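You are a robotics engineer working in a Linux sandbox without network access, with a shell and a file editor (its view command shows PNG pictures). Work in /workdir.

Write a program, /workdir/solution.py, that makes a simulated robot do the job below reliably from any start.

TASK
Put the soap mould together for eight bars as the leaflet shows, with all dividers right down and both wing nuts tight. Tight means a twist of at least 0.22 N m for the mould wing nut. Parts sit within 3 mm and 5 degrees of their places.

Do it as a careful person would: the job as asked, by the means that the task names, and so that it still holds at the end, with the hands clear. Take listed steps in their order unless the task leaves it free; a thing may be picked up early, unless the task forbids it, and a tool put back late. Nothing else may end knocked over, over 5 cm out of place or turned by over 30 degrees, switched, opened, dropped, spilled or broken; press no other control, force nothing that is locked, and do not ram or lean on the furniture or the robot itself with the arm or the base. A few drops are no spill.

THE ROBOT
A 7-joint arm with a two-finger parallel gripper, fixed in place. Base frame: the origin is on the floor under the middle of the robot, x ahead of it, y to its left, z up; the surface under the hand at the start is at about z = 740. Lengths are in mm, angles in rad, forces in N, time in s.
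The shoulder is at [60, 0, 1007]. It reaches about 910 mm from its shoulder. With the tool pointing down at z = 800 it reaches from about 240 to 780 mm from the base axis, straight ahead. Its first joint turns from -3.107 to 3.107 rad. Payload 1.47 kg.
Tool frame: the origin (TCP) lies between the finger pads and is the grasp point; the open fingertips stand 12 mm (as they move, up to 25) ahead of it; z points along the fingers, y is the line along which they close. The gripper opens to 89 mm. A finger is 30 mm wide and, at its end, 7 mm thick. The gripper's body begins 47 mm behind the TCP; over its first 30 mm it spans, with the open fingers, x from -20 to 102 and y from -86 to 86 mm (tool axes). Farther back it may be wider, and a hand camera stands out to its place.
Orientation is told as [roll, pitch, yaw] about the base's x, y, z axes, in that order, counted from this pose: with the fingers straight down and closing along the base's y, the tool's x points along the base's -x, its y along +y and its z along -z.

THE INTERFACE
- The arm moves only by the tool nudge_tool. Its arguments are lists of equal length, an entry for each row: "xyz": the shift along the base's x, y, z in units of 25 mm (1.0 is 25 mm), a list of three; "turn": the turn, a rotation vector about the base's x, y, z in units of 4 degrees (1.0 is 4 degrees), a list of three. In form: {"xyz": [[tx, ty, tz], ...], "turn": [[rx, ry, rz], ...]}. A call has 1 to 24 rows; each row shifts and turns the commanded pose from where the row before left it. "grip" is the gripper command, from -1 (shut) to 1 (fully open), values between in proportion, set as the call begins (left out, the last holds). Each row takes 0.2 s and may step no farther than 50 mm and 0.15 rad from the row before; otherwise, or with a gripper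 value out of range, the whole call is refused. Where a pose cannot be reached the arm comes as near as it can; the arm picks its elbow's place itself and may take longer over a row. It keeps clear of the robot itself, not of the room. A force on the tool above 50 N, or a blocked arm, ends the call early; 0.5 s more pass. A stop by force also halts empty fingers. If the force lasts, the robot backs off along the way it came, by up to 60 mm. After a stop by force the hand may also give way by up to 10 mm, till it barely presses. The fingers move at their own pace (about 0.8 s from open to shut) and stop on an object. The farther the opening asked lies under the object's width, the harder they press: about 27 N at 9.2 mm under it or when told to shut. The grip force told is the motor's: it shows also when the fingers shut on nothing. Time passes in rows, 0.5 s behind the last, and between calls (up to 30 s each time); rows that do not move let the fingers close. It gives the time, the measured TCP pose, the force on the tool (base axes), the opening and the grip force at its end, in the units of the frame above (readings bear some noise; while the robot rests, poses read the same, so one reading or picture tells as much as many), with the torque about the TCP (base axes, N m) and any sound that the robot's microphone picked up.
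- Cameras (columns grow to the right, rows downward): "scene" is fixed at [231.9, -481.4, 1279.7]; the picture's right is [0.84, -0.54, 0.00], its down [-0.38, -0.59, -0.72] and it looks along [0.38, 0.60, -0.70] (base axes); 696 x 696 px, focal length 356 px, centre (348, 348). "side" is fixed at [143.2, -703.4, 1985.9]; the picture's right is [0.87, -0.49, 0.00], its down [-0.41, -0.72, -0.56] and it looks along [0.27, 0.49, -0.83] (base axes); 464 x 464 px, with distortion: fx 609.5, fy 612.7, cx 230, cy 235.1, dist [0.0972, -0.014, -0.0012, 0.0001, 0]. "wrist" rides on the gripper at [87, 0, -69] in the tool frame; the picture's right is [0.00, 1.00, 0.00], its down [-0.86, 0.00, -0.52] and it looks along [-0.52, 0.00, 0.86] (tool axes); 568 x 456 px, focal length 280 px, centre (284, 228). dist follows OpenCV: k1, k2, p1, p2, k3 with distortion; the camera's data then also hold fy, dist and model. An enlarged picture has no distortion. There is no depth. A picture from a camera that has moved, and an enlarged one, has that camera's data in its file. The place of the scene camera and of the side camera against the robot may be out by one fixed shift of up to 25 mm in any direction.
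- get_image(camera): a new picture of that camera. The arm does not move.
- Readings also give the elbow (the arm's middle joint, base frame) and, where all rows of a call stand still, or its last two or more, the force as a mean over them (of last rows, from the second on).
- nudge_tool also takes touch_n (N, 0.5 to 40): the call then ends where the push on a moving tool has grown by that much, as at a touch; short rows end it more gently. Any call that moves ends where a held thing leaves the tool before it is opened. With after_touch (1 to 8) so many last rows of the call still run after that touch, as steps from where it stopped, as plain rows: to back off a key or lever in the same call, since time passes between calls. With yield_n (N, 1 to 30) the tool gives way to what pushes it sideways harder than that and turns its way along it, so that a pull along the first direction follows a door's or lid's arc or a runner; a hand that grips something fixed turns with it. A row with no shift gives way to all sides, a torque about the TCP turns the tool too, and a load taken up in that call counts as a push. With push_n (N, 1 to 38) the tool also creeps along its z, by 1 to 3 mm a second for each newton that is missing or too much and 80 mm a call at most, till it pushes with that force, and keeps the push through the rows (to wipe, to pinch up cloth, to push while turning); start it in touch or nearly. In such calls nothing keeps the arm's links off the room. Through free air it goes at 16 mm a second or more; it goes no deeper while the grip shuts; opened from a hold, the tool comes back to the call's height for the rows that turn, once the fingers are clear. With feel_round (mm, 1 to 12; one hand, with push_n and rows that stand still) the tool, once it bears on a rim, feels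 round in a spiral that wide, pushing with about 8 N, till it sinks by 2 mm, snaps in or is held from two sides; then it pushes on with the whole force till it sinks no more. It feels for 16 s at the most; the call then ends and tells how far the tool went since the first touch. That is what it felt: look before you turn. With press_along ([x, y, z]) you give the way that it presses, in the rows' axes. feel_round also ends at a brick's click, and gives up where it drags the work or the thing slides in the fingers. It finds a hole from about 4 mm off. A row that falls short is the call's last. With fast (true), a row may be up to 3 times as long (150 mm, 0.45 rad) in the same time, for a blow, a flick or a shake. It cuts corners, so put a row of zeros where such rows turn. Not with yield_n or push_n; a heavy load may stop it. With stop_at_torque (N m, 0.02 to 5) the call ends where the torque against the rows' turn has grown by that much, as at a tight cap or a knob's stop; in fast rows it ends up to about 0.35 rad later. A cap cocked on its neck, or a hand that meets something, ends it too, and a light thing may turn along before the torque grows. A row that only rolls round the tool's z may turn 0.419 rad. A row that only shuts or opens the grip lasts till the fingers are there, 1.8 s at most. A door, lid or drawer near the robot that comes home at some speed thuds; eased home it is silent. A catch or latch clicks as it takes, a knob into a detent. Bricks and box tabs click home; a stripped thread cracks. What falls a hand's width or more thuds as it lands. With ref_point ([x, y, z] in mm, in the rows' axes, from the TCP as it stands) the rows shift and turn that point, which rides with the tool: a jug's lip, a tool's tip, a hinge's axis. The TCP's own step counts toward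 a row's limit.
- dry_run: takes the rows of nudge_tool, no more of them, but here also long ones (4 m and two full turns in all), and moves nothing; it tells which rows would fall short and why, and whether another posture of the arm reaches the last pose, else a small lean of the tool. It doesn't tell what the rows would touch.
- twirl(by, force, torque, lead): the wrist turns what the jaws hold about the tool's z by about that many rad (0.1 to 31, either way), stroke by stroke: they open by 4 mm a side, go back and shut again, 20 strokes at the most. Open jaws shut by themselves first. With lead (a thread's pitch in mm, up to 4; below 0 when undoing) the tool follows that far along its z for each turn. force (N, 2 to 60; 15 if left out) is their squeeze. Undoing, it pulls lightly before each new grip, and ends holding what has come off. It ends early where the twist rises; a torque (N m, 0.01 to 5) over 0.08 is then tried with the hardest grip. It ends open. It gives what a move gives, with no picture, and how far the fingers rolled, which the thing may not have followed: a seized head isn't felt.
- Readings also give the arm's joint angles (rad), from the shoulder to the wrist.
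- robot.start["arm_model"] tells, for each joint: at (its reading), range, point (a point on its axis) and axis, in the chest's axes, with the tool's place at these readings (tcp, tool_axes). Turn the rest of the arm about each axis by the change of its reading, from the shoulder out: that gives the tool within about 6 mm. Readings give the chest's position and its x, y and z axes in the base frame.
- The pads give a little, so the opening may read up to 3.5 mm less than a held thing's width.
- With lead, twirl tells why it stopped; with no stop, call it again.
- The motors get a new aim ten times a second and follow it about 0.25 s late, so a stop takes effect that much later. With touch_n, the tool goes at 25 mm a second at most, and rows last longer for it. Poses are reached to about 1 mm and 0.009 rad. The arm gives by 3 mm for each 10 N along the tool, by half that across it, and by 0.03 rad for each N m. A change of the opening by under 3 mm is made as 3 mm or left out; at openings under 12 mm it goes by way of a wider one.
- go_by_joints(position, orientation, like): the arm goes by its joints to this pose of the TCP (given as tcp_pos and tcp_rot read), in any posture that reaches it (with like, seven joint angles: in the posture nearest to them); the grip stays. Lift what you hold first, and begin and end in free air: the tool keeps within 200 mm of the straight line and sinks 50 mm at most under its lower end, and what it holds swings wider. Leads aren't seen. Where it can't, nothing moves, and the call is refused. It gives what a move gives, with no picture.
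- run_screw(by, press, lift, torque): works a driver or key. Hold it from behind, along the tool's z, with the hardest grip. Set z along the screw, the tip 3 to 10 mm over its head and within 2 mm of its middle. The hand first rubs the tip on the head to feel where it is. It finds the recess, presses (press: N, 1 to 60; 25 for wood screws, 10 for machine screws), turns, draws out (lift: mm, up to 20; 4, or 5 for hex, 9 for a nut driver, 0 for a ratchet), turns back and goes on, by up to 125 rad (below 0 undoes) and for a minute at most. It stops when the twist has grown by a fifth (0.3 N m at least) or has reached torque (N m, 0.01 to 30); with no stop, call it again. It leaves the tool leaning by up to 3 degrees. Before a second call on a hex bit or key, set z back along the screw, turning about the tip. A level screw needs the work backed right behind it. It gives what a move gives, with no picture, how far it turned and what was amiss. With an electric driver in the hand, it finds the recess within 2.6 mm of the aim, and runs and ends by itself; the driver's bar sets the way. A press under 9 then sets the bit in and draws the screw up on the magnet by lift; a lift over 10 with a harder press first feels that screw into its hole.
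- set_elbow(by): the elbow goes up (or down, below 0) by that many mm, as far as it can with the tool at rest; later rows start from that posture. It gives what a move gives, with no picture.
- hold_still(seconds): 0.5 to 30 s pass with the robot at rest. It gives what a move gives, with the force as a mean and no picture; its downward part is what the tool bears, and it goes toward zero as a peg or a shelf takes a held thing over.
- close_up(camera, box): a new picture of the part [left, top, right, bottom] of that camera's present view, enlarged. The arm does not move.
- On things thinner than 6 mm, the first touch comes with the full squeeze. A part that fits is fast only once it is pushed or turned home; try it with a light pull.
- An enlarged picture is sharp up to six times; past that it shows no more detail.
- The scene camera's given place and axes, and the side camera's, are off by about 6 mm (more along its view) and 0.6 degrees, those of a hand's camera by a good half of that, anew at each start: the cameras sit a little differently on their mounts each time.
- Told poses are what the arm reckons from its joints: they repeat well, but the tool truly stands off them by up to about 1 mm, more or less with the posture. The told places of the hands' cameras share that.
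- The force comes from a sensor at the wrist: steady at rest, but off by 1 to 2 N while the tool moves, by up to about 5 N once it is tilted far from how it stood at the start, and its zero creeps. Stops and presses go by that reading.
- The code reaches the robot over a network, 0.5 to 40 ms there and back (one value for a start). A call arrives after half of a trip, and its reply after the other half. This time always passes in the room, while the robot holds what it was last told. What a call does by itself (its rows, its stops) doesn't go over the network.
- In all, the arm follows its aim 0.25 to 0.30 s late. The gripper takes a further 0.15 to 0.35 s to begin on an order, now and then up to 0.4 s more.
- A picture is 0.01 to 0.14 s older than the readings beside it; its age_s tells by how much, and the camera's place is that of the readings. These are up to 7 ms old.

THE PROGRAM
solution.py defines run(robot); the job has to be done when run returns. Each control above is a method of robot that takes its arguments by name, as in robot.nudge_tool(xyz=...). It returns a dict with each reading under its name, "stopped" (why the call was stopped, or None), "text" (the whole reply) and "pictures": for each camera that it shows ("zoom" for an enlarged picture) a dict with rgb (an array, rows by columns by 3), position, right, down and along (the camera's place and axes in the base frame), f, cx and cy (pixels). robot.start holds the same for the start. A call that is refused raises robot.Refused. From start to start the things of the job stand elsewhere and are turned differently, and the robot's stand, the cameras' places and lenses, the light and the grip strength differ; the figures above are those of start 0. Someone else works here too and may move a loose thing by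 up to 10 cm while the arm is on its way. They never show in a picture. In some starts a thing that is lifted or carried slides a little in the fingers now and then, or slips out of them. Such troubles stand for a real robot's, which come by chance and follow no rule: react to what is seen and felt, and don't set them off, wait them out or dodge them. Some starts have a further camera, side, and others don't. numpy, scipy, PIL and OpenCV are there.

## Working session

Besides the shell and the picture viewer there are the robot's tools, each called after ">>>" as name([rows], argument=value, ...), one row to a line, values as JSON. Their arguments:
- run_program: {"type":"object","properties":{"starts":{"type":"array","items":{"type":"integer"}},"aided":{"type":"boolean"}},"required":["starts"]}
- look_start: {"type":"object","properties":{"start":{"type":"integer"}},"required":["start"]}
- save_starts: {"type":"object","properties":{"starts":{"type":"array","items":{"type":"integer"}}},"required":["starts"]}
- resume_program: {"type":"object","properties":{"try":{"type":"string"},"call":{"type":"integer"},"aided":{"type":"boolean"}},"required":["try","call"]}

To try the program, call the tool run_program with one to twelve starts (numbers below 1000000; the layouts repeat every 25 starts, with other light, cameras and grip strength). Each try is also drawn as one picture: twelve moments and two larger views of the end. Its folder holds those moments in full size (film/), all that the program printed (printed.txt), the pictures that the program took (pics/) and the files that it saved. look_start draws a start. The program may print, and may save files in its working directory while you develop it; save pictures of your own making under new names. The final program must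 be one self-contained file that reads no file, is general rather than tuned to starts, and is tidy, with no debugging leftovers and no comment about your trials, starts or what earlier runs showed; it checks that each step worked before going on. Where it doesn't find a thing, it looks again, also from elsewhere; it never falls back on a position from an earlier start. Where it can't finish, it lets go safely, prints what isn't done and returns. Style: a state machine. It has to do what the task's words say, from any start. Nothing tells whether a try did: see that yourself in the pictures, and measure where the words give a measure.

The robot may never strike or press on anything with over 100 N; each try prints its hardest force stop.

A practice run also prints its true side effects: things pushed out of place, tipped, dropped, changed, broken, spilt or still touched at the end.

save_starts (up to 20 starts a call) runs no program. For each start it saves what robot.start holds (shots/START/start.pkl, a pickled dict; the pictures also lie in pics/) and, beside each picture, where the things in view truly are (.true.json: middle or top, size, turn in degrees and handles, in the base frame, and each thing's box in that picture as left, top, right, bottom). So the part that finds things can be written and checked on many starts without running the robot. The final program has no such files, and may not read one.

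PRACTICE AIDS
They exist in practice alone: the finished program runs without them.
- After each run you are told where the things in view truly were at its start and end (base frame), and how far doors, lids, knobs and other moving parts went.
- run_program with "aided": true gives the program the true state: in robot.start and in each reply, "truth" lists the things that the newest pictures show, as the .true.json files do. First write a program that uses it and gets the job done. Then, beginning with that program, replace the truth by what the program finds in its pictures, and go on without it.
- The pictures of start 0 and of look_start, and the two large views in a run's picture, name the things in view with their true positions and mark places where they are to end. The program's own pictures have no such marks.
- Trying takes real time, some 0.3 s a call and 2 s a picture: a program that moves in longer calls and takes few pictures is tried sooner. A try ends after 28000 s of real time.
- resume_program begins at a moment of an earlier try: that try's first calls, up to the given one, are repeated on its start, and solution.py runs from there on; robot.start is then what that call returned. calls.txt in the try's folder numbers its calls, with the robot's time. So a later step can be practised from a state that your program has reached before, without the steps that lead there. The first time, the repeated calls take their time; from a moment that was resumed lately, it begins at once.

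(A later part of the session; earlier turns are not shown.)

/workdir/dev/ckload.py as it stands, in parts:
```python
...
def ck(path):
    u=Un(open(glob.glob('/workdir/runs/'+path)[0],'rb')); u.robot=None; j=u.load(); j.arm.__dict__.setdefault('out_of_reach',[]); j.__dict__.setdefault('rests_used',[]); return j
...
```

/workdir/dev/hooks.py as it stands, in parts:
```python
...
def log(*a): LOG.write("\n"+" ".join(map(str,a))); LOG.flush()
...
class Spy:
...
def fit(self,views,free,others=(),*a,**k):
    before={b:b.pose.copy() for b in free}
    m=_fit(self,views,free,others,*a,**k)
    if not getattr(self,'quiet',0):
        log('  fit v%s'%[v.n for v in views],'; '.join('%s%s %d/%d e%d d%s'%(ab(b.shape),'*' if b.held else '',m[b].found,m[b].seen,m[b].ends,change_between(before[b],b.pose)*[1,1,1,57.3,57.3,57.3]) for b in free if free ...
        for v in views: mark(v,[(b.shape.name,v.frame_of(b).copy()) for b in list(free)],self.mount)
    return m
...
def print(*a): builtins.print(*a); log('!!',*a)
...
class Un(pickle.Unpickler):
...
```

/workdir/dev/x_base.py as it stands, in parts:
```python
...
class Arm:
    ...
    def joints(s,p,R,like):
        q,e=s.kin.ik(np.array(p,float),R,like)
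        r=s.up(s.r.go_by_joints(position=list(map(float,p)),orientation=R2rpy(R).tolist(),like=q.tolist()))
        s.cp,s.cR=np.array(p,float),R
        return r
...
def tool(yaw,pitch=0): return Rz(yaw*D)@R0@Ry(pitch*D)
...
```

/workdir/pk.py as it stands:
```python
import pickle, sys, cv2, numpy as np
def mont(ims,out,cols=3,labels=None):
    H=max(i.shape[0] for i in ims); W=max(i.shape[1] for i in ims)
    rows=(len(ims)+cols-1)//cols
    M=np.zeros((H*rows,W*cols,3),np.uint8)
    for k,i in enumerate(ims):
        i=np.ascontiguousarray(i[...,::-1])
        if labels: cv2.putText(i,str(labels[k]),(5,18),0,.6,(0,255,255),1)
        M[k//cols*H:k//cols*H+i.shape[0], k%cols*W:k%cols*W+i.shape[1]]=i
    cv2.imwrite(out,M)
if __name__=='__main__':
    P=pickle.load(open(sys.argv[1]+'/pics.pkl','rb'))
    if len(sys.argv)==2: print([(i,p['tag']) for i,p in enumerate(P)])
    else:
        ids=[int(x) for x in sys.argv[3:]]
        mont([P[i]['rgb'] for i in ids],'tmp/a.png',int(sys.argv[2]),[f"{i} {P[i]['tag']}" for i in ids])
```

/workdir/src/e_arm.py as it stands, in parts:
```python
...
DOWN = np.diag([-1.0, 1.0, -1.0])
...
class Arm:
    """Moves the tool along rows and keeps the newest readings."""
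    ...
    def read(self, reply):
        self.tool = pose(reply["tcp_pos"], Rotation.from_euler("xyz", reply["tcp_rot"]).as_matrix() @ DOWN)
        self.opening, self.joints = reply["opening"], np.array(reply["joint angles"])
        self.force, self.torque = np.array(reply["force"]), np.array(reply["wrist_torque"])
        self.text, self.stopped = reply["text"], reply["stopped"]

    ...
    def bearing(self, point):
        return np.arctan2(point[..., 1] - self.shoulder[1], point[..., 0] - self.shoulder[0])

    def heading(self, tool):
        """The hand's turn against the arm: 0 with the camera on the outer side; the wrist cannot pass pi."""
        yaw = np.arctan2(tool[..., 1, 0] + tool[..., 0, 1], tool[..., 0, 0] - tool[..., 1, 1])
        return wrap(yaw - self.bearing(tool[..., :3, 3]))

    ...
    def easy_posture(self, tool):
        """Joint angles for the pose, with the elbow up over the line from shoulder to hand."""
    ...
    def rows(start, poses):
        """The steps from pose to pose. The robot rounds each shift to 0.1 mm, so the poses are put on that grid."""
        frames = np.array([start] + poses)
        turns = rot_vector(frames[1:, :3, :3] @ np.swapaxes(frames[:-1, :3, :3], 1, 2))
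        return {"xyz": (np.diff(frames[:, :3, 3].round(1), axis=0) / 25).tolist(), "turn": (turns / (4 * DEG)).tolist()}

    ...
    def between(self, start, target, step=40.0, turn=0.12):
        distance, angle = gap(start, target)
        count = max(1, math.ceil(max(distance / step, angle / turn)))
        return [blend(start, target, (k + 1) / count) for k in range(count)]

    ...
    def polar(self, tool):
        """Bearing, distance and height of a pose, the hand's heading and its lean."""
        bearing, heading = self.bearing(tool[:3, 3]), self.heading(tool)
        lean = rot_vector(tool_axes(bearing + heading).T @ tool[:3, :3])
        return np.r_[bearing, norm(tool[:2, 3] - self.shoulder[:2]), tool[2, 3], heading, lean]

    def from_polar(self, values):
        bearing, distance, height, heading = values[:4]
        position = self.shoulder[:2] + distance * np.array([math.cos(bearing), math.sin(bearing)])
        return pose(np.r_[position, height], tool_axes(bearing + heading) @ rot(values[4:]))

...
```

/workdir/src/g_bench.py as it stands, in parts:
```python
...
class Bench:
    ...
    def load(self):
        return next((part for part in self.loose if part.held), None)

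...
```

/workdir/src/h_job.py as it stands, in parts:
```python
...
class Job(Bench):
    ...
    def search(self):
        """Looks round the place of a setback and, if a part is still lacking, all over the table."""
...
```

```bash
cd /workdir && cat src/d_nut.py dev/ckload.py && grep -n "NUT\b\|HUB\|WING\|TIP_H" src/b_shapes.py && grep -n -A8 "def fingertip_reach" src/*.py
```

```text
# ---------------------------------------------------------------- the wing nuts in pictures

LYING = spin(EX * 93 * DEG)
NUT_ATTITUDES = (np.eye(4), LYING, LYING @ spin(EZ * 19 * DEG), LYING @ spin(-EZ * 19 * DEG), spin(EX * 125 * DEG))


def brass(view, grey, wooden):
    """From 0 to 1, how surely each pixel is brass; `grey` is the table's colour, and `wooden` marks where wood is."""
    red, green, blue = np.moveaxis(cv2.GaussianBlur(view.rgb, (0, 0), 1.0) * (grey.mean() / grey), -1, 0)
    yellow = (green - blue - 0.5 * np.maximum(red - green, 0)) / (red + green + blue + 30)
    return ramp(yellow - 0.027 * wooden, 0.033, 0.063)


def set_down(frame, level):
    """The nut's pose, raised or lowered until it rests on the level."""
    return shift(z=level - apply(frame, np.concatenate(NUT_PIECES))[:, 2].min()) @ frame


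class NutOutline:
    """Compares the outline of a nut at some pose with the brass in a few enlarged views."""
    SHRINK = 6

    def __init__(self, eye, views, grey, others):
        self.eye, self.views, self.targets, self.valid = eye, views, [], []
        for view in views:
            covered = outline_mask(eye, view, view.tool, finger_boxes(view.opening + 0.6))
            wooden = np.any([outline_mask(eye, view, body.frame, body.shape.bounds[None], 2)
                             for body in others if "wood" in body.shape.colour], axis=0)
            metal = brass(view, grey, wooden)
            glare = (metal < 0.9) & (view.rgb[..., 1] > 215)
            self.valid.append(np.float32(~covered & ~glare))
            self.targets.append(self.coarse(metal * self.valid[-1]))

    def coarse(self, image):
        small = cv2.resize(image, None, fx=1 / self.SHRINK, fy=1 / self.SHRINK, interpolation=cv2.INTER_AREA)
        return cv2.GaussianBlur(small, (0, 0), 1.0)

    def drawn(self, nut):
        for view, valid in zip(self.views, self.valid):
            image = np.zeros(valid.shape, np.uint8)
            for piece in NUT_PIECES:
                pixels = self.eye.project(view, apply(view.frame_of(nut), piece)).clip(-4000, 4000)
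                cv2.fillConvexPoly(image, cv2.convexHull(np.int32(np.round(16 * pixels))), 255, cv2.LINE_AA, 4)
            yield self.coarse(image * valid / 255)

    def agreement(self, nut):
        """The share that the drawn outline and the brass next to it have in common."""
        common = either = 1e-6
        for image, target in zip(self.drawn(nut), self.targets):
            target = target * cv2.dilate(np.uint8(image > 0.3), np.ones((13, 13), np.uint8))
            common, either = common + np.minimum(image, target).sum(), either + np.maximum(image, target).sum()
        return common / either * (either > 30)

    def fit(self, nut, freedom, level=None):
        """Moves the nut onto the brass, within `freedom`; with `level` it stays at rest on that height."""
        start = nut.pose @ shift(*NUT.middle)

        def errors(change):
            nut.pose = nudged(start, change * freedom) @ shift(*-NUT.middle)
            if level is not None:
                nut.pose = set_down(nut.pose, level)
            return np.concatenate([0.5 * change] + [(image - target).ravel()
                                                    for image, target in zip(self.drawn(nut), self.targets)])

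        def slopes(change):
            steps = np.diag(np.minimum(slack(0.25, 0.25, 0.25, 1.5, 1.5, 1.5) / freedom, 1))
            return np.array([(errors(change + step) - errors(change - step)) / (2 * step.sum()) for step in steps]).T

        errors(optimize.least_squares(errors, np.zeros(6), slopes, xtol=0.01, ftol=0.002, max_nfev=14).x)
        return self.agreement(nut)

    def search(self, nut, level):
        """Tries the nut in each way that it can rest, at the brass nearest to its last known place."""
        labels, count = ndimage.label(self.targets[0] > 0.5)
        blobs = [np.argwhere(labels == k + 1) for k in range(count)]
        places = [self.eye.on_level(self.views[0], (blob.mean(axis=0)[::-1] + 0.5) * self.SHRINK, level + 8)
                  for blob in blobs if len(blob) > 25]
        if not places:
            return 0.0
        place = min(places, key=lambda point: norm(point - apply(nut.pose, NUT.middle)))
        trials = [max((Body(NUT, set_down(flat_pose(*place, yaw) @ attitude @ shift(*-NUT.middle), level))
                       for yaw in np.arange(0, 360, 15) * DEG), key=self.agreement) for attitude in NUT_ATTITUDES]
        shares = [self.fit(trial, slack(4, 4, 4, 5, 8, 8), level) for trial in trials]
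        nut.pose = trials[int(np.argmax(shares))].pose
        return max(shares)


# load a checkpoint offline
import glob,os,types,sys
os.chdir('/workdir/tmp')
exec(''.join(open(f).read() for f in sorted(glob.glob('/workdir/src/[a-y]_*.py')))+open('/workdir/dev/hooks.py').read())
os.chdir('/workdir')
def ck(path):
    u=Un(open(glob.glob('/workdir/runs/'+path)[0],'rb')); u.robot=None; j=u.load(); j.arm.__dict__.setdefault('out_of_reach',[]); j.__dict__.setdefault('rests_used',[]); return j
def views_of(run,idx):
    P=pickle.load(open('/workdir/runs/%s/views.pkl'%run,'rb')); out=[]
    for i in idx:
        v=View.__new__(View); v.__dict__.update(P[i]); v._keys={}; v.rgb=np.float32(cv2.imdecode(P[i]['png'],1)); out.append(v)
    return out
def regather(run,c,idx,verbose=True):
    global log
    j=ck('%s/ck_%d_search.pkl'%(run,c)); j.misses=[]; V=views_of(run,idx); place=j.scene if j.scene is not None else np.array([500,0,0])
    old=log
    if verbose: log=lambda *a: builtins.print(' '.join(map(str,a))[:110]) if a[0].strip().split()[0] in('rect','best') else None
    before=list(j.loose)+j.placed; t=time.time(); j.gather(V,(place[:2]-230,place[:2]+230) if j.scene is not None else WORK_AREA); log=old
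    builtins.print('==>',run,c,'%.0fs'%(time.time()-t),[(ab(p.shape),desc(p.frame),p in j.placed) for p in j.loose+j.placed if p not in before],'lacking',[ab(s) for s in j.lacking()])
    return j,V
sys.path.insert(0,'/workdir')
from pk import mont
def wire(j,V,bodies,k=2,half=110,cols=4):
    ims=[]
    for v in V:
        im=cv2.resize(np.clip(v.rgb,0,255).astype(np.uint8),None,fx=k,fy=k,interpolation=cv2.INTER_CUBIC)
        for b,col in zip(bodies,((255,0,0),(0,0,255),(0,255,0))):
            c=(j.eye.project(v,apply(b.frame,corners(b.shape.bounds)))+.5)*k-.5
            for a in range(8):
                for m in (1,2,4):
                    if not a&m: cv2.line(im,tuple(np.int32(c[a]*8)),tuple(np.int32(c[a|m]*8)),col,1,cv2.LINE_AA,3)
        u=np.int32(j.eye.project(v,bodies[0].middle)*k); h=half*k
        ims.append(np.pad(im,((3*h,3*h),(3*h,3*h),(0,0)))[u[1]+2*h:u[1]+4*h,u[0]+2*h:u[0]+4*h])
    mont(ims,'/workdir/tmp/a.png',cols,[str(v.n) for v in V])
def P(*a): return pose(a[:3],Rotation.from_euler('xyz',a[3:],degrees=True).as_matrix())
85:HUB_RADIUS, HUB_HEIGHT, WING_SPAN, TIP_HEIGHT = 7.8, 9.5, 34.0, 13.2
86:NUT = Shape("wing nut", "brass", (WING_SPAN, 2 * HUB_RADIUS, 18.6), top=18.6)
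87:WING_OUTLINE = ((6, 2.4), (12.1, 4.1), (17, 11), (17, 15.4), (14, 18.6), (10.2, 17.6), (5.8, 9.6))
88:NUT_PIECES = [np.array([(HUB_RADIUS * math.cos(a), HUB_RADIUS * math.sin(a), z)
89:                        for a in np.arange(0, 360, 15) * DEG for z in (0, HUB_HEIGHT)])] + [
90:    np.array([(side * x, y, z) for x, z in WING_OUTLINE for y in (-1.4, 1.4)]) for side in (-1, 1)]
src/b_shapes.py:129:def fingertip_reach(opening):
src/b_shapes.py-130-    """How far the fingertips stand ahead of the TCP; the fingers swing on links."""
src/b_shapes.py-131-    return math.sqrt(55 ** 2 - (opening / 2 - 9.5) ** 2) - 30.0
src/b_shapes.py-132-
src/b_shapes.py-133-
src/b_shapes.py-134-def finger_boxes(opening):
src/b_shapes.py-135-    """Fingers and their links in the tool frame."""
src/b_shapes.py-136-    tip, half = fingertip_reach(opening), opening / 2
src/b_shapes.py-137-    pieces = ((15.5, 7, 0, 39), (9, 13, 9, 39), (15, 19, 39, 52), (13, 35, 50, 62), (13, 51, 59, 95))
```

```bash
cd /workdir && cat > /tmp/nd2.py <<'E'
import re,glob,sys,numpy as np
R=[]
for f in sorted(glob.glob('/workdir/runs/0[23][0-9]_*/log.txt')):
    if int(f.split('/')[3][:3])<27: continue
    L=open(f).read().split('\n'); i=0
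    while i<len(L):
        if L[i].startswith('== carry_nut'):
            j=i+1
            while j<len(L) and not L[j].startswith('=='): j+=1
            blk=L[i:j]; zs=[]; ps=[]; fit=''
            for k,l in enumerate(blk):
                if 'nut fit' in l: fit=[float(x) for x in re.search(r'\] [\d.]+ \[(.*)\]',l)[1].replace('|','').split()]
                if ' n12 touch=3' in l:
                    p0=np.array(blk[k-1].split(' p ')[1].split()[:3],float)-np.array(blk[k-1].split(' e ')[1].split()[:3],float); p=np.array(l.split(' p ')[1].split()[:3],float)
                    zs.append(p0[2]-2-p[2]); ps.append(p[:2])
                    if len(zs)==1: first=p0[:2]
            if zs and fit:
                b=np.arctan2(first[1],first[0]-60)+np.radians(110)  # camera side = tool +x
                ex=np.array([np.cos(b),np.sin(b)]); ey=np.array([np.sin(b),-np.cos(b)])
                rel=[(p-first)@ex for p in ps],[(p-first)@ey for p in ps]
                flat=min(zs) if len(zs)>1 else np.nan
                ok=zs[-1]-(flat if len(zs)>1 else fit[2]-26.2)
                print(f.split('/')[3][:12].ljust(12),'n%2d'%len(zs),'fit %5.2f %5.2f %5.2f'%tuple(fit[:3]),'roll %4.1f'%((fit[3]+360)%360-180),'flat %.1f ok %.1f'%(flat,ok),'off %5.2f %5.2f'%(rel[0][-1],rel[1][-1]),'-> true %5.2f %5.2f'%(fit[0]-rel[0][-1],fit[1]-rel[1][-1]),' los-corr %5.2f'%(fit[0]+(fit[2]-26.1)*.915))
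                if ok>3: R.append((fit[0],fit[1],fit[2],fit[0]-rel[0][-1],fit[1]-rel[1][-1],len(zs),flat))
            i=j
        else: i+=1
R=np.array(R); c=R[:,0]+(R[:,2]-26.1)*.915
print('x err raw',(R[:,3]-R[:,0]).mean(),(R[:,3]-R[:,0]).std(),'corr',(R[:,3]-c).mean(),(R[:,3]-c).std(),'true',R[:,3].mean(),R[:,3].std())
print('y err raw',(R[:,4]-R[:,1]).mean(),(R[:,4]-R[:,1]).std(),'true',R[:,4].mean(),R[:,4].std())
m=~np.isnan(R[:,6]); print('flat',(R[m,6]-R[m,2]+26.1).mean(),(R[m,6]-R[m,2]+26.1).std())
E
python3 /tmp/nd2.py
```

```text
028_start0   n 4 fit -1.40  0.19 26.98 roll  3.1 flat 0.9 ok 4.2 off -1.75 -0.06 -> true  0.35  0.25  los-corr -0.59
028_start11  n 4 fit -1.31  0.23 27.63 roll -1.2 flat 1.0 ok 4.0 off -1.41  0.65 -> true  0.10 -0.42  los-corr  0.09
028_start11  n 3 fit -2.05 -0.10 28.17 roll -1.5 flat 1.7 ok 1.7 off -1.50 -0.23 -> true -0.55  0.13  los-corr -0.16
028_start27  n 3 fit -2.41  0.37 27.67 roll -0.3 flat 1.2 ok 3.9 off -0.72  0.46 -> true -1.69 -0.09  los-corr -0.97
028_start27  n 2 fit -1.74  0.02 27.71 roll -1.1 flat 2.6 ok 2.6 off -1.06 -0.30 -> true -0.68  0.32  los-corr -0.27
028_start29  n 7 fit -1.42  0.50 26.95 roll  2.8 flat 1.5 ok 4.3 off -1.53  0.57 -> true  0.11 -0.07  los-corr -0.64
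028_start29  n 7 fit -1.92  0.61 27.01 roll  2.9 flat 1.1 ok 4.1 off -1.97  0.78 -> true  0.05 -0.17  los-corr -1.09
028_start3   n 4 fit -1.33  0.50 27.49 roll  3.1 flat 0.9 ok 4.6 off -1.75  0.31 -> true  0.42  0.19  los-corr -0.06
028_start3   n 3 fit -1.19  0.03 27.13 roll -2.4 flat 0.8 ok 4.0 off -0.80 -0.43 -> true -0.39  0.46  los-corr -0.25
028_start30  n 7 fit -1.49 -0.09 27.54 roll  2.2 flat 2.2 ok 3.9 off -1.83  0.19 -> true  0.34 -0.28  los-corr -0.17
028_start30  n 1 fit -1.12  0.58 27.31 roll  3.2 flat nan ok 3.8 off -1.03  0.48 -> true -0.09  0.10  los-corr -0.01
028_start34  n 3 fit -1.29  0.51 26.78 roll  2.5 flat 0.4 ok 4.4 off -1.01  0.33 -> true -0.28  0.18  los-corr -0.67
028_start7   n 4 fit -0.98  0.03 26.99 roll -2.2 flat 0.5 ok 4.5 off -1.62 -0.19 -> true  0.64  0.22  los-corr -0.17
028_start7   n 4 fit -1.33  0.14 27.20 roll -1.7 flat 1.3 ok 4.0 off -1.03 -0.32 -> true -0.30  0.46  los-corr -0.32
031_start2   n 2 fit -1.85  0.18 27.53 roll -1.3 flat 2.5 ok 1.1 off -1.28  0.05 -> true -0.57  0.13  los-corr -0.54
031_start2   n 2 fit -2.39  0.09 27.73 roll -1.4 flat 2.4 ok 4.2 off -1.71 -0.62 -> true -0.68  0.71  los-corr -0.90
031_start31  n 1 fit -0.51  0.21 27.16 roll -2.0 flat nan ok 3.5 off -0.47 -0.20 -> true -0.04  0.41  los-corr  0.46
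031_start31  n 1 fit -0.74  0.16 26.62 roll -1.5 flat nan ok 3.3 off -0.29 -0.13 -> true -0.45  0.29  los-corr -0.26
033_start26  n 9 fit -2.09  0.00 27.48 roll -1.7 flat 1.1 ok 2.3 off -1.85 -1.00 -> true -0.24  1.00  los-corr -0.83
033_start26  n 3 fit -1.23 -0.41 27.23 roll  0.9 flat 1.0 ok 4.3 off -1.52 -0.53 -> true  0.29  0.12  los-corr -0.20
033_start33  n15 fit -2.01  0.38 28.27 roll  2.1 flat 1.8 ok 2.2 off -2.36 -0.62 -> true  0.35  1.00  los-corr -0.02
033_start33  n16 fit -1.78  0.64 28.18 roll  2.2 flat 2.2 ok 0.3 off -1.83  0.21 -> true  0.05  0.43  los-corr  0.12
033_start33  n16 fit -2.87  0.80 28.19 roll  3.1 flat 2.2 ok 1.2 off -3.09  0.81 -> true  0.22 -0.01  los-corr -0.96
033_start34  n 1 fit -1.54  0.52 26.63 roll  3.3 flat nan ok 3.8 off -0.70  0.98 -> true -0.84 -0.46  los-corr -1.06
033_start34  n 3 fit -2.03 -0.11 26.60 roll  2.6 flat 1.3 ok 3.9 off -1.31 -0.59 -> true -0.72  0.48  los-corr -1.57
033_start53  n 1 fit -1.33  0.26 26.67 roll -2.8 flat nan ok 3.6 off -0.89 -0.02 -> true -0.44  0.28  los-corr -0.81
033_start53  n 4 fit -0.90  0.14 26.81 roll -2.6 flat 0.6 ok 4.2 off -1.55 -0.22 -> true  0.65  0.36  los-corr -0.25
033_start54  n 1 fit -1.91 -0.41 26.73 roll -2.4 flat nan ok 4.4 off -0.41 -0.06 -> true -1.50 -0.35  los-corr -1.33
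033_start54  n 1 fit -1.19  0.23 26.61 roll -2.6 flat nan ok 4.5 off -0.85  0.72 -> true -0.34 -0.49  los-corr -0.72
034_start35  n 7 fit -1.20  0.38 27.26 roll  3.2 flat 2.4 ok 1.3 off -1.20  0.70 -> true  0.00 -0.32  los-corr -0.14
034_start35  n 1 fit -0.65  0.73 26.80 roll  3.7 flat nan ok 4.4 off -0.72  0.84 -> true  0.07 -0.11  los-corr -0.01
034_start50  n 6 fit -1.56  0.02 26.42 roll -2.5 flat 0.8 ok 3.9 off -0.99 -0.85 -> true -0.57  0.87  los-corr -1.27
034_start50  n 6 fit -0.80 -0.09 26.27 roll -2.5 flat -0.1 ok 4.2 off -0.68 -0.43 -> true -0.12  0.34  los-corr -0.64
034_start50  n 1 fit -0.71 -0.09 26.12 roll -2.8 flat nan ok 3.9 off -0.49 -0.12 -> true -0.22  0.03  los-corr -0.69
034_start56  n 5 fit -0.48 -0.08 26.73 roll -1.8 flat 0.3 ok 4.0 off -1.38 -0.25 -> true  0.90  0.17  los-corr  0.10
034_start56  n13 fit -1.70  0.20 27.30 roll  2.9 flat 1.1 ok 4.0 off -1.83  0.20 -> true  0.13  0.00  los-corr -0.60
034_start57  n15 fit -1.64 -0.38 27.76 roll -1.4 flat 1.7 ok 1.7 off -2.27 -0.69 -> true  0.63  0.31  los-corr -0.12
034_start57  n 7 fit -2.49  0.00 27.96 roll -1.4 flat 1.6 ok 4.3 off -1.71  0.09 -> true -0.78 -0.09  los-corr -0.79
034_start61  n14 fit -1.58  0.37 27.68 roll  3.2 flat 1.2 ok 4.1 off -1.70 -0.59 -> true  0.12  0.96  los-corr -0.13
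035_start61  n15 fit -1.70  0.41 27.57 roll  3.3 flat 2.2 ok 4.3 off -2.60 -0.03 -> true  0.90  0.44  los-corr -0.35
035_start61  n15 fit -1.80  0.63 27.49 roll  3.3 flat 1.5 ok 4.2 off -2.41  0.17 -> true  0.61  0.46  los-corr -0.53
035_start76  n 3 fit -1.24  0.16 26.75 roll  2.5 flat 1.6 ok 3.7 off -1.75 -0.28 -> true  0.51  0.44  los-corr -0.65
035_start76  n 2 fit -0.79 -0.38 26.15 roll -2.4 flat 1.9 ok 2.7 off -0.66 -0.75 -> true -0.13  0.37  los-corr -0.74
035_start77  n 4 fit -1.66  0.04 27.63 roll  1.8 flat 1.1 ok 4.2 off -1.22 -1.14 -> true -0.44  1.18  los-corr -0.26
035_start77  n 5 fit -1.88  0.18 27.42 roll  2.1 flat 0.7 ok 4.4 off -1.14 -0.47 -> true -0.74  0.65  los-corr -0.67
035_start79  n 1 fit -0.37  0.46 26.49 roll -1.2 flat nan ok 3.4 off -0.28  0.43 -> true -0.09  0.03  los-corr -0.01
035_start79  n 1 fit -1.54  0.46 27.06 roll -1.8 flat nan ok 3.7 off -0.59  0.62 -> true -0.95 -0.16  los-corr -0.66
035_start84  n16 fit -1.58  0.62 27.44 roll  3.2 flat 1.0 ok 4.3 off -1.98  0.17 -> true  0.40  0.45  los-corr -0.35
035_start84  n 7 fit -1.73  0.66 27.88 roll  2.8 flat 1.4 ok 1.9 off -2.18  0.34 -> true  0.45  0.32  los-corr -0.10
036_start100 n16 fit -1.75 -0.06 27.34 roll -2.3 flat 1.0 ok 4.2 off -1.82 -0.23 -> true  0.07  0.17  los-corr -0.62
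036_start100 n 1 fit  0.09 -0.09 26.35 roll  3.0 flat nan ok 4.0 off -1.12  0.02 -> true  1.21 -0.11  los-corr  0.32
036_start102 n 3 fit -2.09  0.06 27.60 roll -2.0 flat 1.2 ok 4.1 off -1.42 -0.43 -> true -0.67  0.49  los-corr -0.72
036_start102 n 1 fit -2.11  0.03 26.85 roll  1.0 flat nan ok 4.4 off -1.14 -0.42 -> true -0.97  0.45  los-corr -1.42
036_start106 n 9 fit -2.26  0.42 28.56 roll  2.0 flat 2.3 ok 4.1 off -2.69 -0.16 -> true  0.43  0.58  los-corr -0.01
036_start106 n 2 fit -1.46  0.21 27.72 roll  2.0 flat 1.5 ok 3.5 off -1.93 -0.72 -> true  0.47  0.93  los-corr  0.02
036_start109 n 4 fit -2.85  0.42 27.82 roll -0.8 flat 1.8 ok 4.1 off -2.09  0.38 -> true -0.76  0.04  los-corr -1.28
036_start109 n 6 fit -3.90  0.01 28.45 roll -1.5 flat 3.1 ok 0.4 off  0.42  0.94 -> true -4.32 -0.93  los-corr -1.75
036_start110 n16 fit -2.17 -0.07 27.89 roll  1.9 flat 2.5 ok 0.3 off -1.37  1.21 -> true -0.80 -1.28  los-corr -0.53
036_start110 n16 fit -1.55  0.07 27.53 roll -3.0 flat 2.0 ok 1.2 off -2.10  1.01 -> true  0.55 -0.94  los-corr -0.24
036_start110 n16 fit -1.37 -0.45 27.00 roll  1.8 flat 1.3 ok 4.6 off -1.80  0.48 -> true  0.43 -0.93  los-corr -0.55
036_start110 n 7 fit -2.44  0.55 27.74 roll  2.7 flat 1.2 ok 4.0 off -1.76  0.22 -> true -0.68  0.33  los-corr -0.94
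036_start55  n 3 fit -1.84  0.67 27.30 roll  2.6 flat 1.8 ok 1.6 off -1.52  0.08 -> true -0.32  0.59  los-corr -0.74
036_start55  n12 fit -1.54  0.12 27.14 roll  3.7 flat 1.8 ok 4.5 off -2.17  1.24 -> true  0.63 -1.12  los-corr -0.59
036_start78  n 7 fit -2.24  0.70 27.23 roll  4.3 flat 0.8 ok 4.1 off -1.37  0.39 -> true -0.87  0.31  los-corr -1.21
036_start78  n 6 fit -0.94  0.57 26.77 roll  4.4 flat 2.0 ok 4.0 off -0.89 -0.02 -> true -0.05  0.59  los-corr -0.33
036_start83  n16 fit -3.48  0.45 29.10 roll -0.6 flat 2.9 ok 0.4 off  2.24 -0.78 -> true -5.72  1.23  los-corr -0.73
036_start83  n 1 fit -3.28  0.37 28.91 roll  0.6 flat nan ok 0.7 off -0.28  0.15 -> true -3.00  0.22  los-corr -0.71
036_start83  n16 fit -3.66  0.17 29.11 roll -0.6 flat 2.4 ok 0.6 off  2.41  0.07 -> true -6.07  0.10  los-corr -0.91
036_start83  n10 fit -3.37  0.06 29.10 roll  1.3 flat 3.0 ok 0.5 off -1.43 -1.54 -> true -1.94  1.60  los-corr -0.62
036_start83  n 1 fit -3.44  0.12 29.47 roll  0.8 flat nan ok 0.1 off  0.43  0.82 -> true -3.87 -0.70  los-corr -0.36
x err raw 1.3559941374695612 0.589889164845301 corr 0.40951813746956256 0.4605311186442169 true -0.11720586253043873 0.6172178476096754
y err raw -0.024360940529791895 0.4967063689171017 true 0.19123905947020814 0.4410946020354693
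flat 0.03729729729728949 0.4931402335976005
```

```bash
cd /workdir && cat > dev/x17.py <<'E'
def run(robot):
    arm=Arm.__new__(Arm); u=Un(open('/workdir/runs/036_start83/ck_813_carry_nut.pkl','rb')); u.robot=Spy(robot); job=u.load(); arm=job.arm
    arm.read(robot.start); arm.aim=arm.tool.copy()
    print('joints',arm.joints, arm.limits.T)
    b=arm.bearing(arm.tool[:3,3])
    for dist,h,head in ((420,1130,0),(420,1080,0),(500,1130,0),(420,1130,arm.heading(arm.tool)),(500,1200,0)):
      target = arm.from_polar(np.array([b, dist, h, head, 0, 0, 0]))
      o = Rotation.from_matrix(target[:3, :3] @ DOWN).as_euler("xyz")
      like=arm.easy_posture(target); print('like',like)
      try:
        r=robot.go_by_joints(position=target[:3, 3].tolist(), orientation=o.tolist(), like=like.tolist()); print('OK',dist,h,head,r['joint angles']); break
      except robot.Refused as e: print('refused',dist,h,head,e)
E
./mk dev/x17.py
```

```text
(no output)
```

>>> resume_program(try="036_start83", call=814)

```text
start 83: the program ran to its end; ended at 1308 s after 5 calls; force stops 0; side effects: mould nut0 is still touched; mould clamp0 was dropped, not set down; picture: runs/037_start83/film.png
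truly, at the start (base frame, mm): soap mould base middle [484.0, 200.0, 786.0], turned -167.0 degrees; long mould side middle [402.0, 368.0, 768.0], turned -175.0 degrees; long mould side middle [585.0, 532.0, 774.0], turned 90.0 degrees; short mould end middle [535.0, 13.0, 771.0], turned -180.0 degrees; short mould end middle [535.0, -163.0, 771.0], turned 0.0 degrees; long divider middle [535.0, 532.0, 771.0], turned -90.0 degrees; cross divider middle [535.0, -31.0, 771.0], turned 0.0 degrees; cross divider middle [535.0, -75.0, 771.0], turned 0.0 degrees; cross divider middle [535.0, -119.0, 771.0], turned 0.0 degrees; teal clamp bar middle [740.0, 408.0, 750.0], turned 56.0 degrees; teal clamp bar middle [664.0, -97.0, 750.0], turned 73.0 degrees; mould wing nut middle [319.0, -240.0, 748.0], turned -46.0 degrees; mould wing nut middle [731.0, -261.0, 748.0], turned -88.0 degrees
truly, at the end (base frame, mm): soap mould base middle [484.0, 200.0, 786.0], turned -167.0 degrees; long mould side middle [469.0, 266.0, 783.0], turned -167.0 degrees; long mould side middle [500.0, 135.0, 783.0], turned 13.0 degrees; short mould end middle [379.0, 175.0, 786.0], turned -77.0 degrees; short mould end middle [590.0, 225.0, 786.0], turned 103.0 degrees; long divider middle [485.0, 201.0, 786.0], turned 13.0 degrees; cross divider middle [535.0, 212.0, 786.0], turned 103.0 degrees; cross divider middle [434.0, 188.0, 786.0], turned -77.0 degrees; cross divider middle [484.0, 201.0, 786.0], turned -77.0 degrees; teal clamp bar middle [604.0, 228.0, 813.0], turned 103.0 degrees; teal clamp bar middle [365.0, 171.0, 813.0], turned 103.0 degrees; mould wing nut middle [445.0, -271.0, 1093.0], turned 160.0 degrees; mould wing nut middle [810.0, -224.0, 747.0], turned -162.0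 degrees
joints [ 1.7   0.03 -2.32  1.65  0.01  1.51 -0.27] [[-3.05 -2.02 -3.05 -0.05 -3.05 -1.66 -3.05]
 [ 3.05  2.06  3.05  3.16  3.05  3.11  3.05]]
like [-0.61 -0.18 -0.    1.76  0.    1.55 -0.  ]
refused 420 1130 0 it found no way there; nothing moved
like [-0.61 -0.2  -0.    1.93  0.    1.41 -0.  ]
refused 420 1080 0 it found no way there; nothing moved
like [-0.61  0.11  0.    1.45  0.    1.59 -0.  ]
refused 500 1130 0 it found no way there; nothing moved
like [-0.61 -0.18 -0.    1.76  0.    1.55 -0.26]
refused 420 1130 0.2608777431589515 it found no way there; nothing moved
like [-0.61  0.22  0.    1.09  0.    1.84 -0.  ]
refused 500 1200 0 it found no way there; nothing moved
```

```bash
cd /workdir && for f in runs/02[6-9]_*/log.txt runs/03[0-6]_*/log.txt; do awk -v f=$f '/^ #[0-9]+ /{n=substr($1,2)+0; if(prev && n-prev>1 && last !~ /^ *(fit|best|nut|rect)/ && lastline ~ / n[0-9]+  p/ && lastline !~ / e /) print f, "REFUSED", lastline; if($2=="g" && n>5) print f,$0; prev=n; lastline=$0} {last=$0}' $f; done | cut -c1-130 | sed 's/runs\///;s/\/log.txt//' | grep -v 036_start83 | head -70
```

```text
031_start26 REFUSED  #297 n4  p 471.5 257.4 947.5 F 0.2 0.2 0.0 M -0.03 -0.04 0.04 o49.8 out of reach, approached as 
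031_start26 REFUSED  #301 n3  p 469.9 256.6 963.2 F 0.1 0.3 -0.2 M -0.02 -0.02 0.06 o49.8 out of reach, approached as
031_start26 REFUSED  #305 n3  p 467.6 256.6 987.0 F 0.1 0.1 -0.4 M -0.01 0.00 0.03 o49.8 out of reach, approached as 
031_start26  #310 g  p 415.4 223.4 1080.4 F 0.1 -0.1 0.6 M 0.01 0.02 0.01 o49.8 
031_start26  #317 g  p 414.7 224.7 1080.4 F 0.0 -0.1 0.5 M 0.02 0.00 0.01 o49.8 
031_start26 REFUSED  #323 n3  p 462.6 256.3 958.2 F 0.2 0.1 0.0 M -0.02 -0.04 0.02 o49.8 out of reach, approached as 
031_start26 REFUSED  #327 n3  p 460.5 255.6 971.9 F 0.3 -0.1 -0.1 M 0.00 -0.03 0.00 o49.8 out of reach, approached as
031_start26  #332 g  p 413.7 226.0 1080.6 F 0.1 0.1 0.3 M 0.00 0.01 0.01 o49.8 
031_start26  #339 g  p 414.5 224.9 1080.1 F 0.1 0.1 0.5 M -0.01 0.02 0.01 o49.8 
031_start26  #346 g  p 414.6 225.1 1079.7 F 0.1 0.2 0.6 M -0.03 0.02 0.00 o49.8 
031_start31  #395 g  p 437.1 184.6 1080.7 F -0.1 0.4 -1.0 M -0.06 0.00 0.01 o50.0 
033_start33  #854 g  p 425.0 207.2 1080.1 F -0.2 0.9 0.9 M -0.14 -0.02 0.00 o43.7 
033_start57  #429 g  p 479.8 -16.6 1080.0 F 0.4 0.4 -1.6 M -0.05 0.06 0.00 o56.1 
034_start55  #389 g  p 479.1 -15.4 1080.3 F 0.1 0.0 0.2 M 0.00 0.02 0.00 o18.1 
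035_start55  #291 g  p 479.5 -17.3 1130.3 F 0.3 -0.2 -0.3 M 0.02 0.06 0.01 o12.0 
035_start55  #1014 g  p 477.8 -42.6 1079.9 F -0.4 0.1 0.6 M -0.02 -0.06 0.02 o27.5 
035_start78  #373 g  p 407.7 -234.9 1079.9 F 0.0 1.0 0.0 M -0.15 0.01 0.00 o88.8 
035_start79  #445 g  p 435.0 -190.4 1129.6 F 0.6 0.0 -1.5 M -0.03 0.09 0.00 o24.5 
035_start84  #145 g  p 428.0 202.5 1130.5 F -0.4 -0.1 -1.6 M 0.03 -0.06 -0.01 o56.1 
036_start100  #673 g  p 272.6 -362.1 1080.6 F -0.6 -0.4 0.7 M 0.06 -0.08 0.00 o88.5 
036_start100 REFUSED  #813 n8  p 412.4 -406.3 1110.1 F -0.7 -0.7 0.2 M 0.12 -0.10 0.01 o15.6 
036_start100  #908 g  p 477.9 41.5 1079.8 F -0.9 -0.7 1.0 M 0.11 -0.10 0.01 o44.1 
036_start102  #412 g  p 421.3 -213.2 1080.3 F -0.1 0.1 0.1 M -0.01 -0.02 -0.01 o88.7 
036_start102  #611 g  p 258.9 -369.3 1079.9 F 0.0 -0.2 0.0 M 0.04 -0.02 -0.04 o8.0 
036_start110 REFUSED  #653 n7  p 376.0 -246.1 1110.0 F -0.1 -1.0 -0.9 M 0.19 -0.10 -0.07 o24.1 
036_start110  #670 g  p 474.0 71.3 1080.2 F -0.2 0.2 0.5 M 0.00 -0.05 0.00 o49.6 
036_start55 REFUSED  #983 n8  p 772.2 -180.9 1108.9 F -0.5 0.2 -1.1 M -0.06 -0.02 -0.01 o23.9 
036_start55  #1001 g  p 479.0 -27.1 1080.2 F -0.4 0.3 0.2 M -0.04 -0.06 0.02 o25.6 
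036_start55  #1126 g  p 478.4 -29.5 1080.0 F -0.2 0.1 0.3 M -0.01 -0.02 0.02 o50.0 
036_start78  #338 g  p 407.9 -236.1 1080.7 F 0.0 0.7 0.0 M -0.11 -0.01 0.00 o88.8 
```

```bash
cd /workdir && cat > dev/x17.py <<'E'
def run(robot):
    arm=Arm.__new__(Arm); u=Un(open('/workdir/runs/036_start83/ck_813_carry_nut.pkl','rb')); u.robot=Spy(robot); job=u.load(); arm=job.arm
    arm.read(robot.start); arm.aim=arm.tool.copy()
    print('joints',arm.joints)
    b=arm.bearing(arm.tool[:3,3])
    def tr(target,like,tag):
      o = Rotation.from_matrix(target[:3, :3] @ DOWN).as_euler("xyz")
      try:
        r=robot.go_by_joints(position=target[:3, 3].tolist(), orientation=o.tolist(), **({} if like is None else dict(like=like.tolist()))); arm.read(r); arm.aim=target; print('OK',tag,like,'->',arm.joints,r['t']); return True
      except robot.Refused as e: print('refused',tag,like,e)
    target=arm.from_polar(np.array([b, 420, 1130, 0, 0, 0, 0])); easy=arm.easy_posture(target)
    for k in range(5):
      for share in (1,.7,.5,.3,.15):
        if tr(target,arm.joints+(easy-arm.joints)*share,'share %.2f'%share): break
      else:
        tr(target,None,'none')
      if abs(arm.joints[2])<.5: break
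E
./mk dev/x17.py
```

```text
(no output)
```

>>> resume_program(try="036_start83", call=814)

```text
start 83: the program ran to its end; ended at 1313 s after 25 calls; force stops 0; side effects: mould nut0 is still touched; mould clamp0 was dropped, not set down; picture: runs/038_start83/film.png
truly, at the start (base frame, mm): soap mould base middle [484.0, 200.0, 786.0], turned -167.0 degrees; long mould side middle [402.0, 368.0, 768.0], turned -175.0 degrees; long mould side middle [585.0, 532.0, 774.0], turned 90.0 degrees; short mould end middle [535.0, 13.0, 771.0], turned -180.0 degrees; short mould end middle [535.0, -163.0, 771.0], turned 0.0 degrees; long divider middle [535.0, 532.0, 771.0], turned -90.0 degrees; cross divider middle [535.0, -31.0, 771.0], turned 0.0 degrees; cross divider middle [535.0, -75.0, 771.0], turned 0.0 degrees; cross divider middle [535.0, -119.0, 771.0], turned 0.0 degrees; teal clamp bar middle [740.0, 408.0, 750.0], turned 56.0 degrees; teal clamp bar middle [664.0, -97.0, 750.0], turned 73.0 degrees; mould wing nut middle [319.0, -240.0, 748.0], turned -46.0 degrees; mould wing nut middle [731.0, -261.0, 748.0], turned -88.0 degrees
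truly, at the end (base frame, mm): soap mould base middle [484.0, 200.0, 786.0], turned -167.0 degrees; long mould side middle [469.0, 266.0, 783.0], turned -167.0 degrees; long mould side middle [500.0, 135.0, 783.0], turned 13.0 degrees; short mould end middle [379.0, 175.0, 786.0], turned -77.0 degrees; short mould end middle [590.0, 225.0, 786.0], turned 103.0 degrees; long divider middle [485.0, 201.0, 786.0], turned 13.0 degrees; cross divider middle [535.0, 212.0, 786.0], turned 103.0 degrees; cross divider middle [434.0, 188.0, 786.0], turned -77.0 degrees; cross divider middle [484.0, 201.0, 786.0], turned -77.0 degrees; teal clamp bar middle [604.0, 228.0, 813.0], turned 103.0 degrees; teal clamp bar middle [365.0, 171.0, 813.0], turned 103.0 degrees; mould wing nut middle [404.0, -242.0, 1114.0], turned 145.0 degrees; mould wing nut middle [810.0, -224.0, 747.0], turned -162.0 degrees
 ] it found no way there; nothing moved
refused share 0.70 [ 0.08 -0.11 -0.7   1.73  0.    1.54 -0.08] it found no way there; nothing moved
refused share 0.50 [ 0.54 -0.07 -1.16  1.71  0.01  1.53 -0.14] it found no way there; nothing moved
refused share 0.30 [ 1.   -0.03 -1.62  1.69  0.01  1.52 -0.19] it found no way there; nothing moved
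OK share 0.15 [ 1.35 -0.   -1.97  1.67  0.01  1.52 -0.23] -> [ 1.52  0.29 -2.31  1.76  0.21  1.58 -0.19] 1309.1
refused share 1.00 [-0.61 -0.18 -0.    1.76  0.    1.55 -0.  ] it found no way there; nothing moved
refused share 0.70 [ 0.03 -0.04 -0.69  1.76  0.06  1.56 -0.06] it found no way there; nothing moved
refused share 0.50 [ 0.46  0.06 -1.15  1.76  0.11  1.57 -0.09] it found no way there; nothing moved
refused share 0.30 [ 0.88  0.15 -1.61  1.76  0.15  1.57 -0.13] it found no way there; nothing moved
OK share 0.15 [ 1.2   0.22 -1.96  1.76  0.18  1.58 -0.16] -> [ 1.24  0.42 -2.14  1.75  0.35  1.62 -0.31] 1310.2
refused share 1.00 [-0.61 -0.18 -0.    1.76  0.    1.55 -0.  ] it found no way there; nothing moved
refused share 0.70 [-0.06  0.   -0.64  1.76  0.11  1.57 -0.09] it found no way there; nothing moved
refused share 0.50 [ 0.31  0.12 -1.07  1.76  0.18  1.59 -0.16] it found no way there; nothing moved
refused share 0.30 [ 0.68  0.24 -1.5   1.75  0.25  1.6  -0.22] it found no way there; nothing moved
OK share 0.15 [ 0.96  0.33 -1.82  1.75  0.3   1.61 -0.27] -> [ 1.2   0.45 -2.12  1.75  0.38  1.63 -0.33] 1311.0
refused share 1.00 [-0.61 -0.18 -0.    1.76  0.    1.55 -0.  ] it found no way there; nothing moved
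refused share 0.70 [-0.07  0.01 -0.64  1.76  0.11  1.58 -0.1 ] it found no way there; nothing moved
refused share 0.50 [ 0.29  0.13 -1.06  1.76  0.19  1.59 -0.17] it found no way there; nothing moved
refused share 0.30 [ 0.66  0.26 -1.49  1.75  0.26  1.61 -0.23] it found no way there; nothing moved
OK share 0.15 [ 0.93  0.35 -1.81  1.75  0.32  1.62 -0.28] -> [ 1.18  0.46 -2.12  1.75  0.39  1.64 -0.35] 1311.8
refused share 1.00 [-0.61 -0.18 -0.    1.76  0.    1.55 -0.  ] it found no way there; nothing moved
refused share 0.70 [-0.08  0.02 -0.63  1.76  0.12  1.58 -0.1 ] it found no way there; nothing moved
refused share 0.50 [ 0.28  0.14 -1.06  1.75  0.2   1.6  -0.17] it found no way there; nothing moved
refused share 0.30 [ 0.64  0.27 -1.48  1.75  0.28  1.61 -0.24] it found no way there; nothing moved
OK share 0.15 [ 0.91  0.37 -1.8   1.75  0.33  1.63 -0.29] -> [ 1.15  0.48 -2.11  1.75  0.41  1.65 -0.36] 1312.6
```

```bash
cd /workdir && python3 - <<'E'
exec(open('/workdir/dev/ckload.py').read())
import re
for run,lo,hi in (('036_start83',690,940),('036_start100',740,910),('036_start110',620,680),('036_start55',940,1005)):
  fs=sorted(glob.glob('runs/%s/ck_*.pkl'%run),key=lambda f:int(f.split('ck_')[1].split('_')[0]))
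  last=None
  for f in fs:
    n=int(f.split('ck_')[1].split('_')[0])
    if lo<=n<=hi and n!=last and not (880<n<915 and run.endswith('83')):
        j=ck(f[5:]); last=n; builtins.print(f[5:],j.arm.joints,'easy',j.arm.easy_posture(j.arm.tool)[[0,1]],j.arm.tool[:3,3])
E
```

```text
036_start83/ck_693_carry.pkl [ 0.23  0.41 -0.49  2.05  1.53  0.86  0.99] easy [-0.21  0.37] [650.  -19.9 866.4]
036_start83/ck_718_choose.pkl [ 0.42  0.47 -0.13  1.69  0.07  0.99 -1.54] easy [0.31 0.47] [614.6 177.1 874.4]
036_start83/ck_743_recover.pkl [-0.03  0.54 -0.36  1.68  0.12  1.07  2.49] easy [-0.33  0.51] [ 585.7 -193.6  848. ]
036_start83/ck_747_search.pkl [-0.02  0.49 -0.37  1.58  0.1   1.21  2.5 ] easy [-0.32  0.47] [ 592.4 -192.2  902.8]
036_start83/ck_765_study_nut.pkl [ 0.18 -0.38 -0.38  2.57 -0.31  0.39  0.22] easy [-0.18 -0.36] [510.7 -82.3 980.8]
036_start83/ck_792_choose.pkl [ 1.23 -1.3  -1.93  1.73 -0.19  1.33 -1.88] easy [-1.01  0.73] [ 442.  -277.1  821.3]
036_start83/ck_813_carry_nut.pkl [ 1.98 -0.32 -2.59  2.23 -0.29  0.65 -0.05] easy [-0.61  0.27] [ 443.9 -270.1  796.6]
036_start83/ck_869_recover.pkl [ 2.79 -0.73 -2.17  1.65 -0.66  1.11 -1.51] easy [0.4  0.49] [598.6 231.1 864. ]
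036_start83/ck_874_recover.pkl [ 3.06 -1.08 -1.58  1.39 -1.07  1.63 -1.32] easy [0.77 0.44] [486.4 422.5 962.8]
036_start83/ck_878_recover.pkl [ 3.06 -0.97 -1.62  1.32 -0.95  1.63 -1.36] easy [0.75 0.42] [ 493.6  414.9 1006.4]
036_start83/ck_918_recover.pkl [ 3.06 -0.84 -1.63  1.14 -0.84  1.71 -1.41] easy [0.69 0.39] [ 509.5  394.1 1091.1]
036_start83/ck_930_study_nut.pkl [ 3.03 -1.12 -1.74  1.88 -1.2   1.26  0.18] easy [0.98 0.4 ] [361.1 449.9 817.7]
036_start100/ck_746_recover.pkl [-0.13 -0.07 -0.39  2.75 -0.19  0.41  0.91] easy [-0.51 -0.07] [ 356.3 -168.6  786.3]
036_start100/ck_750_search.pkl [-0.15 -0.28 -0.36  2.73 -0.24  0.63  0.95] easy [-0.49 -0.26] [ 354.1 -164.6  840.8]
036_start100/ck_768_study_nut.pkl [-0.09 -1.04 -0.1   2.85 -0.13  0.94  0.11] easy [-0.2  -1.04] [343.7 -58.  993.5]
036_start100/ck_792_choose.pkl [ 1.12 -1.14 -2.1   1.7   0.14  1.09 -1.96] easy [-1.24  0.76] [ 408.2 -411.5  819.2]
036_start100/ck_812_carry_nut.pkl [ 1.8  -0.52 -2.62  1.94 -0.36  0.78 -0.08] easy [-0.86  0.46] [ 412.6 -407.1  796.1]
036_start100/ck_826_screw.pkl [ 2.86 -0.57 -2.68  1.66 -0.29  0.98  2.1 ] easy [0.1  0.52] [649.5  57.4 854. ]
036_start100/ck_906_choose.pkl [ 2.39 -0.89 -1.89  1.54 -0.86  1.35 -0.23] easy [0.1  0.47] [650.   57.8 905.9]
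036_start110/ck_644_choose.pkl [-1.31 -1.1   0.67  2.78  0.92  0.94 -0.66] easy [-0.53 -0.87] [ 358.2 -177.9 1000.1]
036_start110/ck_652_carry.pkl [-2.16 -0.75  1.8   2.27 -0.11  1.01 -1.18] easy [-0.27  0.22] [ 375.7 -246.   866.9]
036_start110/ck_667_study_nut.pkl [-2.59 -0.57  2.35  1.75  1.02  1.46 -2.37] easy [-0.08  0.44] [586.9  90.8 885.4]
036_start55/ck_940_choose.pkl [-0.2   0.31  0.16  1.88 -0.06  0.96 -1.49] easy [-0.05  0.31] [598.6 -28.2 890.2]
036_start55/ck_948_carry.pkl [ 0.19  1.01  0.19  1.05 -0.14  0.89 -0.93] easy [0.29 1.01] [762.4 221.6 799.6]
036_start55/ck_951_recover.pkl [ 0.07  0.36  0.25  1.81 -0.06  0.79 -0.95] easy [0.29 0.35] [632.5 180.5 912.1]
036_start55/ck_955_search.pkl [ 0.05  0.27  0.26  1.78 -0.03  0.91 -0.97] easy [0.29 0.26] [622.3 175.  966.4]
036_start55/ck_971_choose.pkl [ 0.04 -0.24  0.45  2.45  0.25  0.37 -0.18] easy [ 0.48 -0.22] [502.6 228.4 981.7]
036_start55/ck_982_carry.pkl [ 2.56 -1.19 -2.62  0.96 -0.15  0.64 -0.71] easy [-0.32  1.13] [ 832.2 -195.9  802. ]
036_start55/ck_998_choose.pkl [ 2.53 -0.91 -2.5   1.16  0.07  1.23 -1.68] easy [-0.24  0.82] [720.1 -42.4 889.2]
```

```bash
cd /workdir && cat > dev/x17.py <<'E'
def run(robot):
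    u=Un(open('/workdir/runs/036_start83/ck_813_carry_nut.pkl','rb')); u.robot=Spy(robot); job=u.load(); arm=job.arm
    arm.read(robot.start); arm.aim=arm.tool.copy()
    def p(t): print(t,arm.joints,arm.tool[:3,3],arm.text.count('out of reach'))
    p('start')
    def mv(**k):
        v=arm.polar(arm.aim)
        for i,n in enumerate(('b','d','z','h')):
            if n in k: v[i]=k[n]
        v[4:]=0
        way=arm.between(arm.aim,arm.from_polar(v),30)
        arm.read(robot.nudge_tool(**arm.rows(arm.aim,way[:24]))); arm.aim=arm.tool.copy(); p(str(k))
    def up(): arm.read(robot.set_elbow(by=200)); arm.aim=arm.tool.copy(); p('elbow')
    mv(d=300,z=1100); up(); mv(b=0.4); up(); mv(d=600); mv(z=900); up()
E
./mk dev/x17.py; sed -n '870,876p' runs/036_start83/calls.txt
```

```text
870 1388.8 s nudge_tool
871 1391.3 s nudge_tool
872 1393.5 s nudge_tool
873 1394.5 s hold_still
874 1397.8 s nudge_tool
875 1398.6 s nudge_tool
876 1399.6 s hold_still
```

>>> resume_program(try="036_start83", call=814)

```text
start 83: the program ran to its end; ended at 1322 s after 7 calls; force stops 0; side effects: mould nut0 is still touched; mould clamp0 was dropped, not set down; picture: runs/039_start83/film.png
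truly, at the start (base frame, mm): soap mould base middle [484.0, 200.0, 786.0], turned -167.0 degrees; long mould side middle [402.0, 368.0, 768.0], turned -175.0 degrees; long mould side middle [585.0, 532.0, 774.0], turned 90.0 degrees; short mould end middle [535.0, 13.0, 771.0], turned -180.0 degrees; short mould end middle [535.0, -163.0, 771.0], turned 0.0 degrees; long divider middle [535.0, 532.0, 771.0], turned -90.0 degrees; cross divider middle [535.0, -31.0, 771.0], turned 0.0 degrees; cross divider middle [535.0, -75.0, 771.0], turned 0.0 degrees; cross divider middle [535.0, -119.0, 771.0], turned 0.0 degrees; teal clamp bar middle [740.0, 408.0, 750.0], turned 56.0 degrees; teal clamp bar middle [664.0, -97.0, 750.0], turned 73.0 degrees; mould wing nut middle [319.0, -240.0, 748.0], turned -46.0 degrees; mould wing nut middle [731.0, -261.0, 748.0], turned -88.0 degrees
truly, at the end (base frame, mm): soap mould base middle [484.0, 200.0, 786.0], turned -167.0 degrees; long mould side middle [469.0, 266.0, 783.0], turned -167.0 degrees; long mould side middle [500.0, 135.0, 783.0], turned 13.0 degrees; short mould end middle [379.0, 175.0, 786.0], turned -77.0 degrees; short mould end middle [590.0, 225.0, 786.0], turned 103.0 degrees; long divider middle [485.0, 201.0, 786.0], turned 13.0 degrees; cross divider middle [535.0, 212.0, 786.0], turned 103.0 degrees; cross divider middle [434.0, 188.0, 786.0], turned -77.0 degrees; cross divider middle [484.0, 201.0, 786.0], turned -77.0 degrees; teal clamp bar middle [604.0, 228.0, 813.0], turned 103.0 degrees; teal clamp bar middle [365.0, 171.0, 813.0], turned 103.0 degrees; mould wing nut middle [615.0, 234.0, 884.0], turned -142.0 degrees; mould wing nut middle [810.0, -224.0, 747.0], turned -162.0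 degrees; soap mould leaflet middle [947.0, 256.0, 873.0], turned -92.0 degrees
start [ 1.7   0.03 -2.32  1.65  0.01  1.51 -0.27] [ 444.  -270.2 1109.8] 0
{'d': 300, 'z': 1100} [ 1.77  0.71 -2.65  2.18  0.31  1.61 -0.63] [ 305.5 -172.8 1098.8] 0
elbow [ 2.17  0.62 -2.9   2.19  0.14  1.56 -0.42] [ 305.6 -172.6 1099.9] 1
{'b': 0.4} [ 1.88  1.26 -2.44  2.1   0.77  2.06 -1.24] [ 336.6  117.4 1099.5] 0
elbow [ 1.88  1.26 -2.44  2.1   0.77  2.06 -1.24] [ 336.5  116.7 1099.6] 1
{'d': 600} [ 0.98  0.99 -1.7   0.89  1.17  2.01 -0.69] [ 612.9  233.2 1100.1] 0
{'z': 900} [ 1.27  1.3  -1.66  1.47  1.3   1.68 -0.88] [613.5 233.2 900.3] 0
elbow [ 0.68  0.53 -0.35  1.55  0.19  1.1  -0.38] [613.8 233.8 900.8] 1
```

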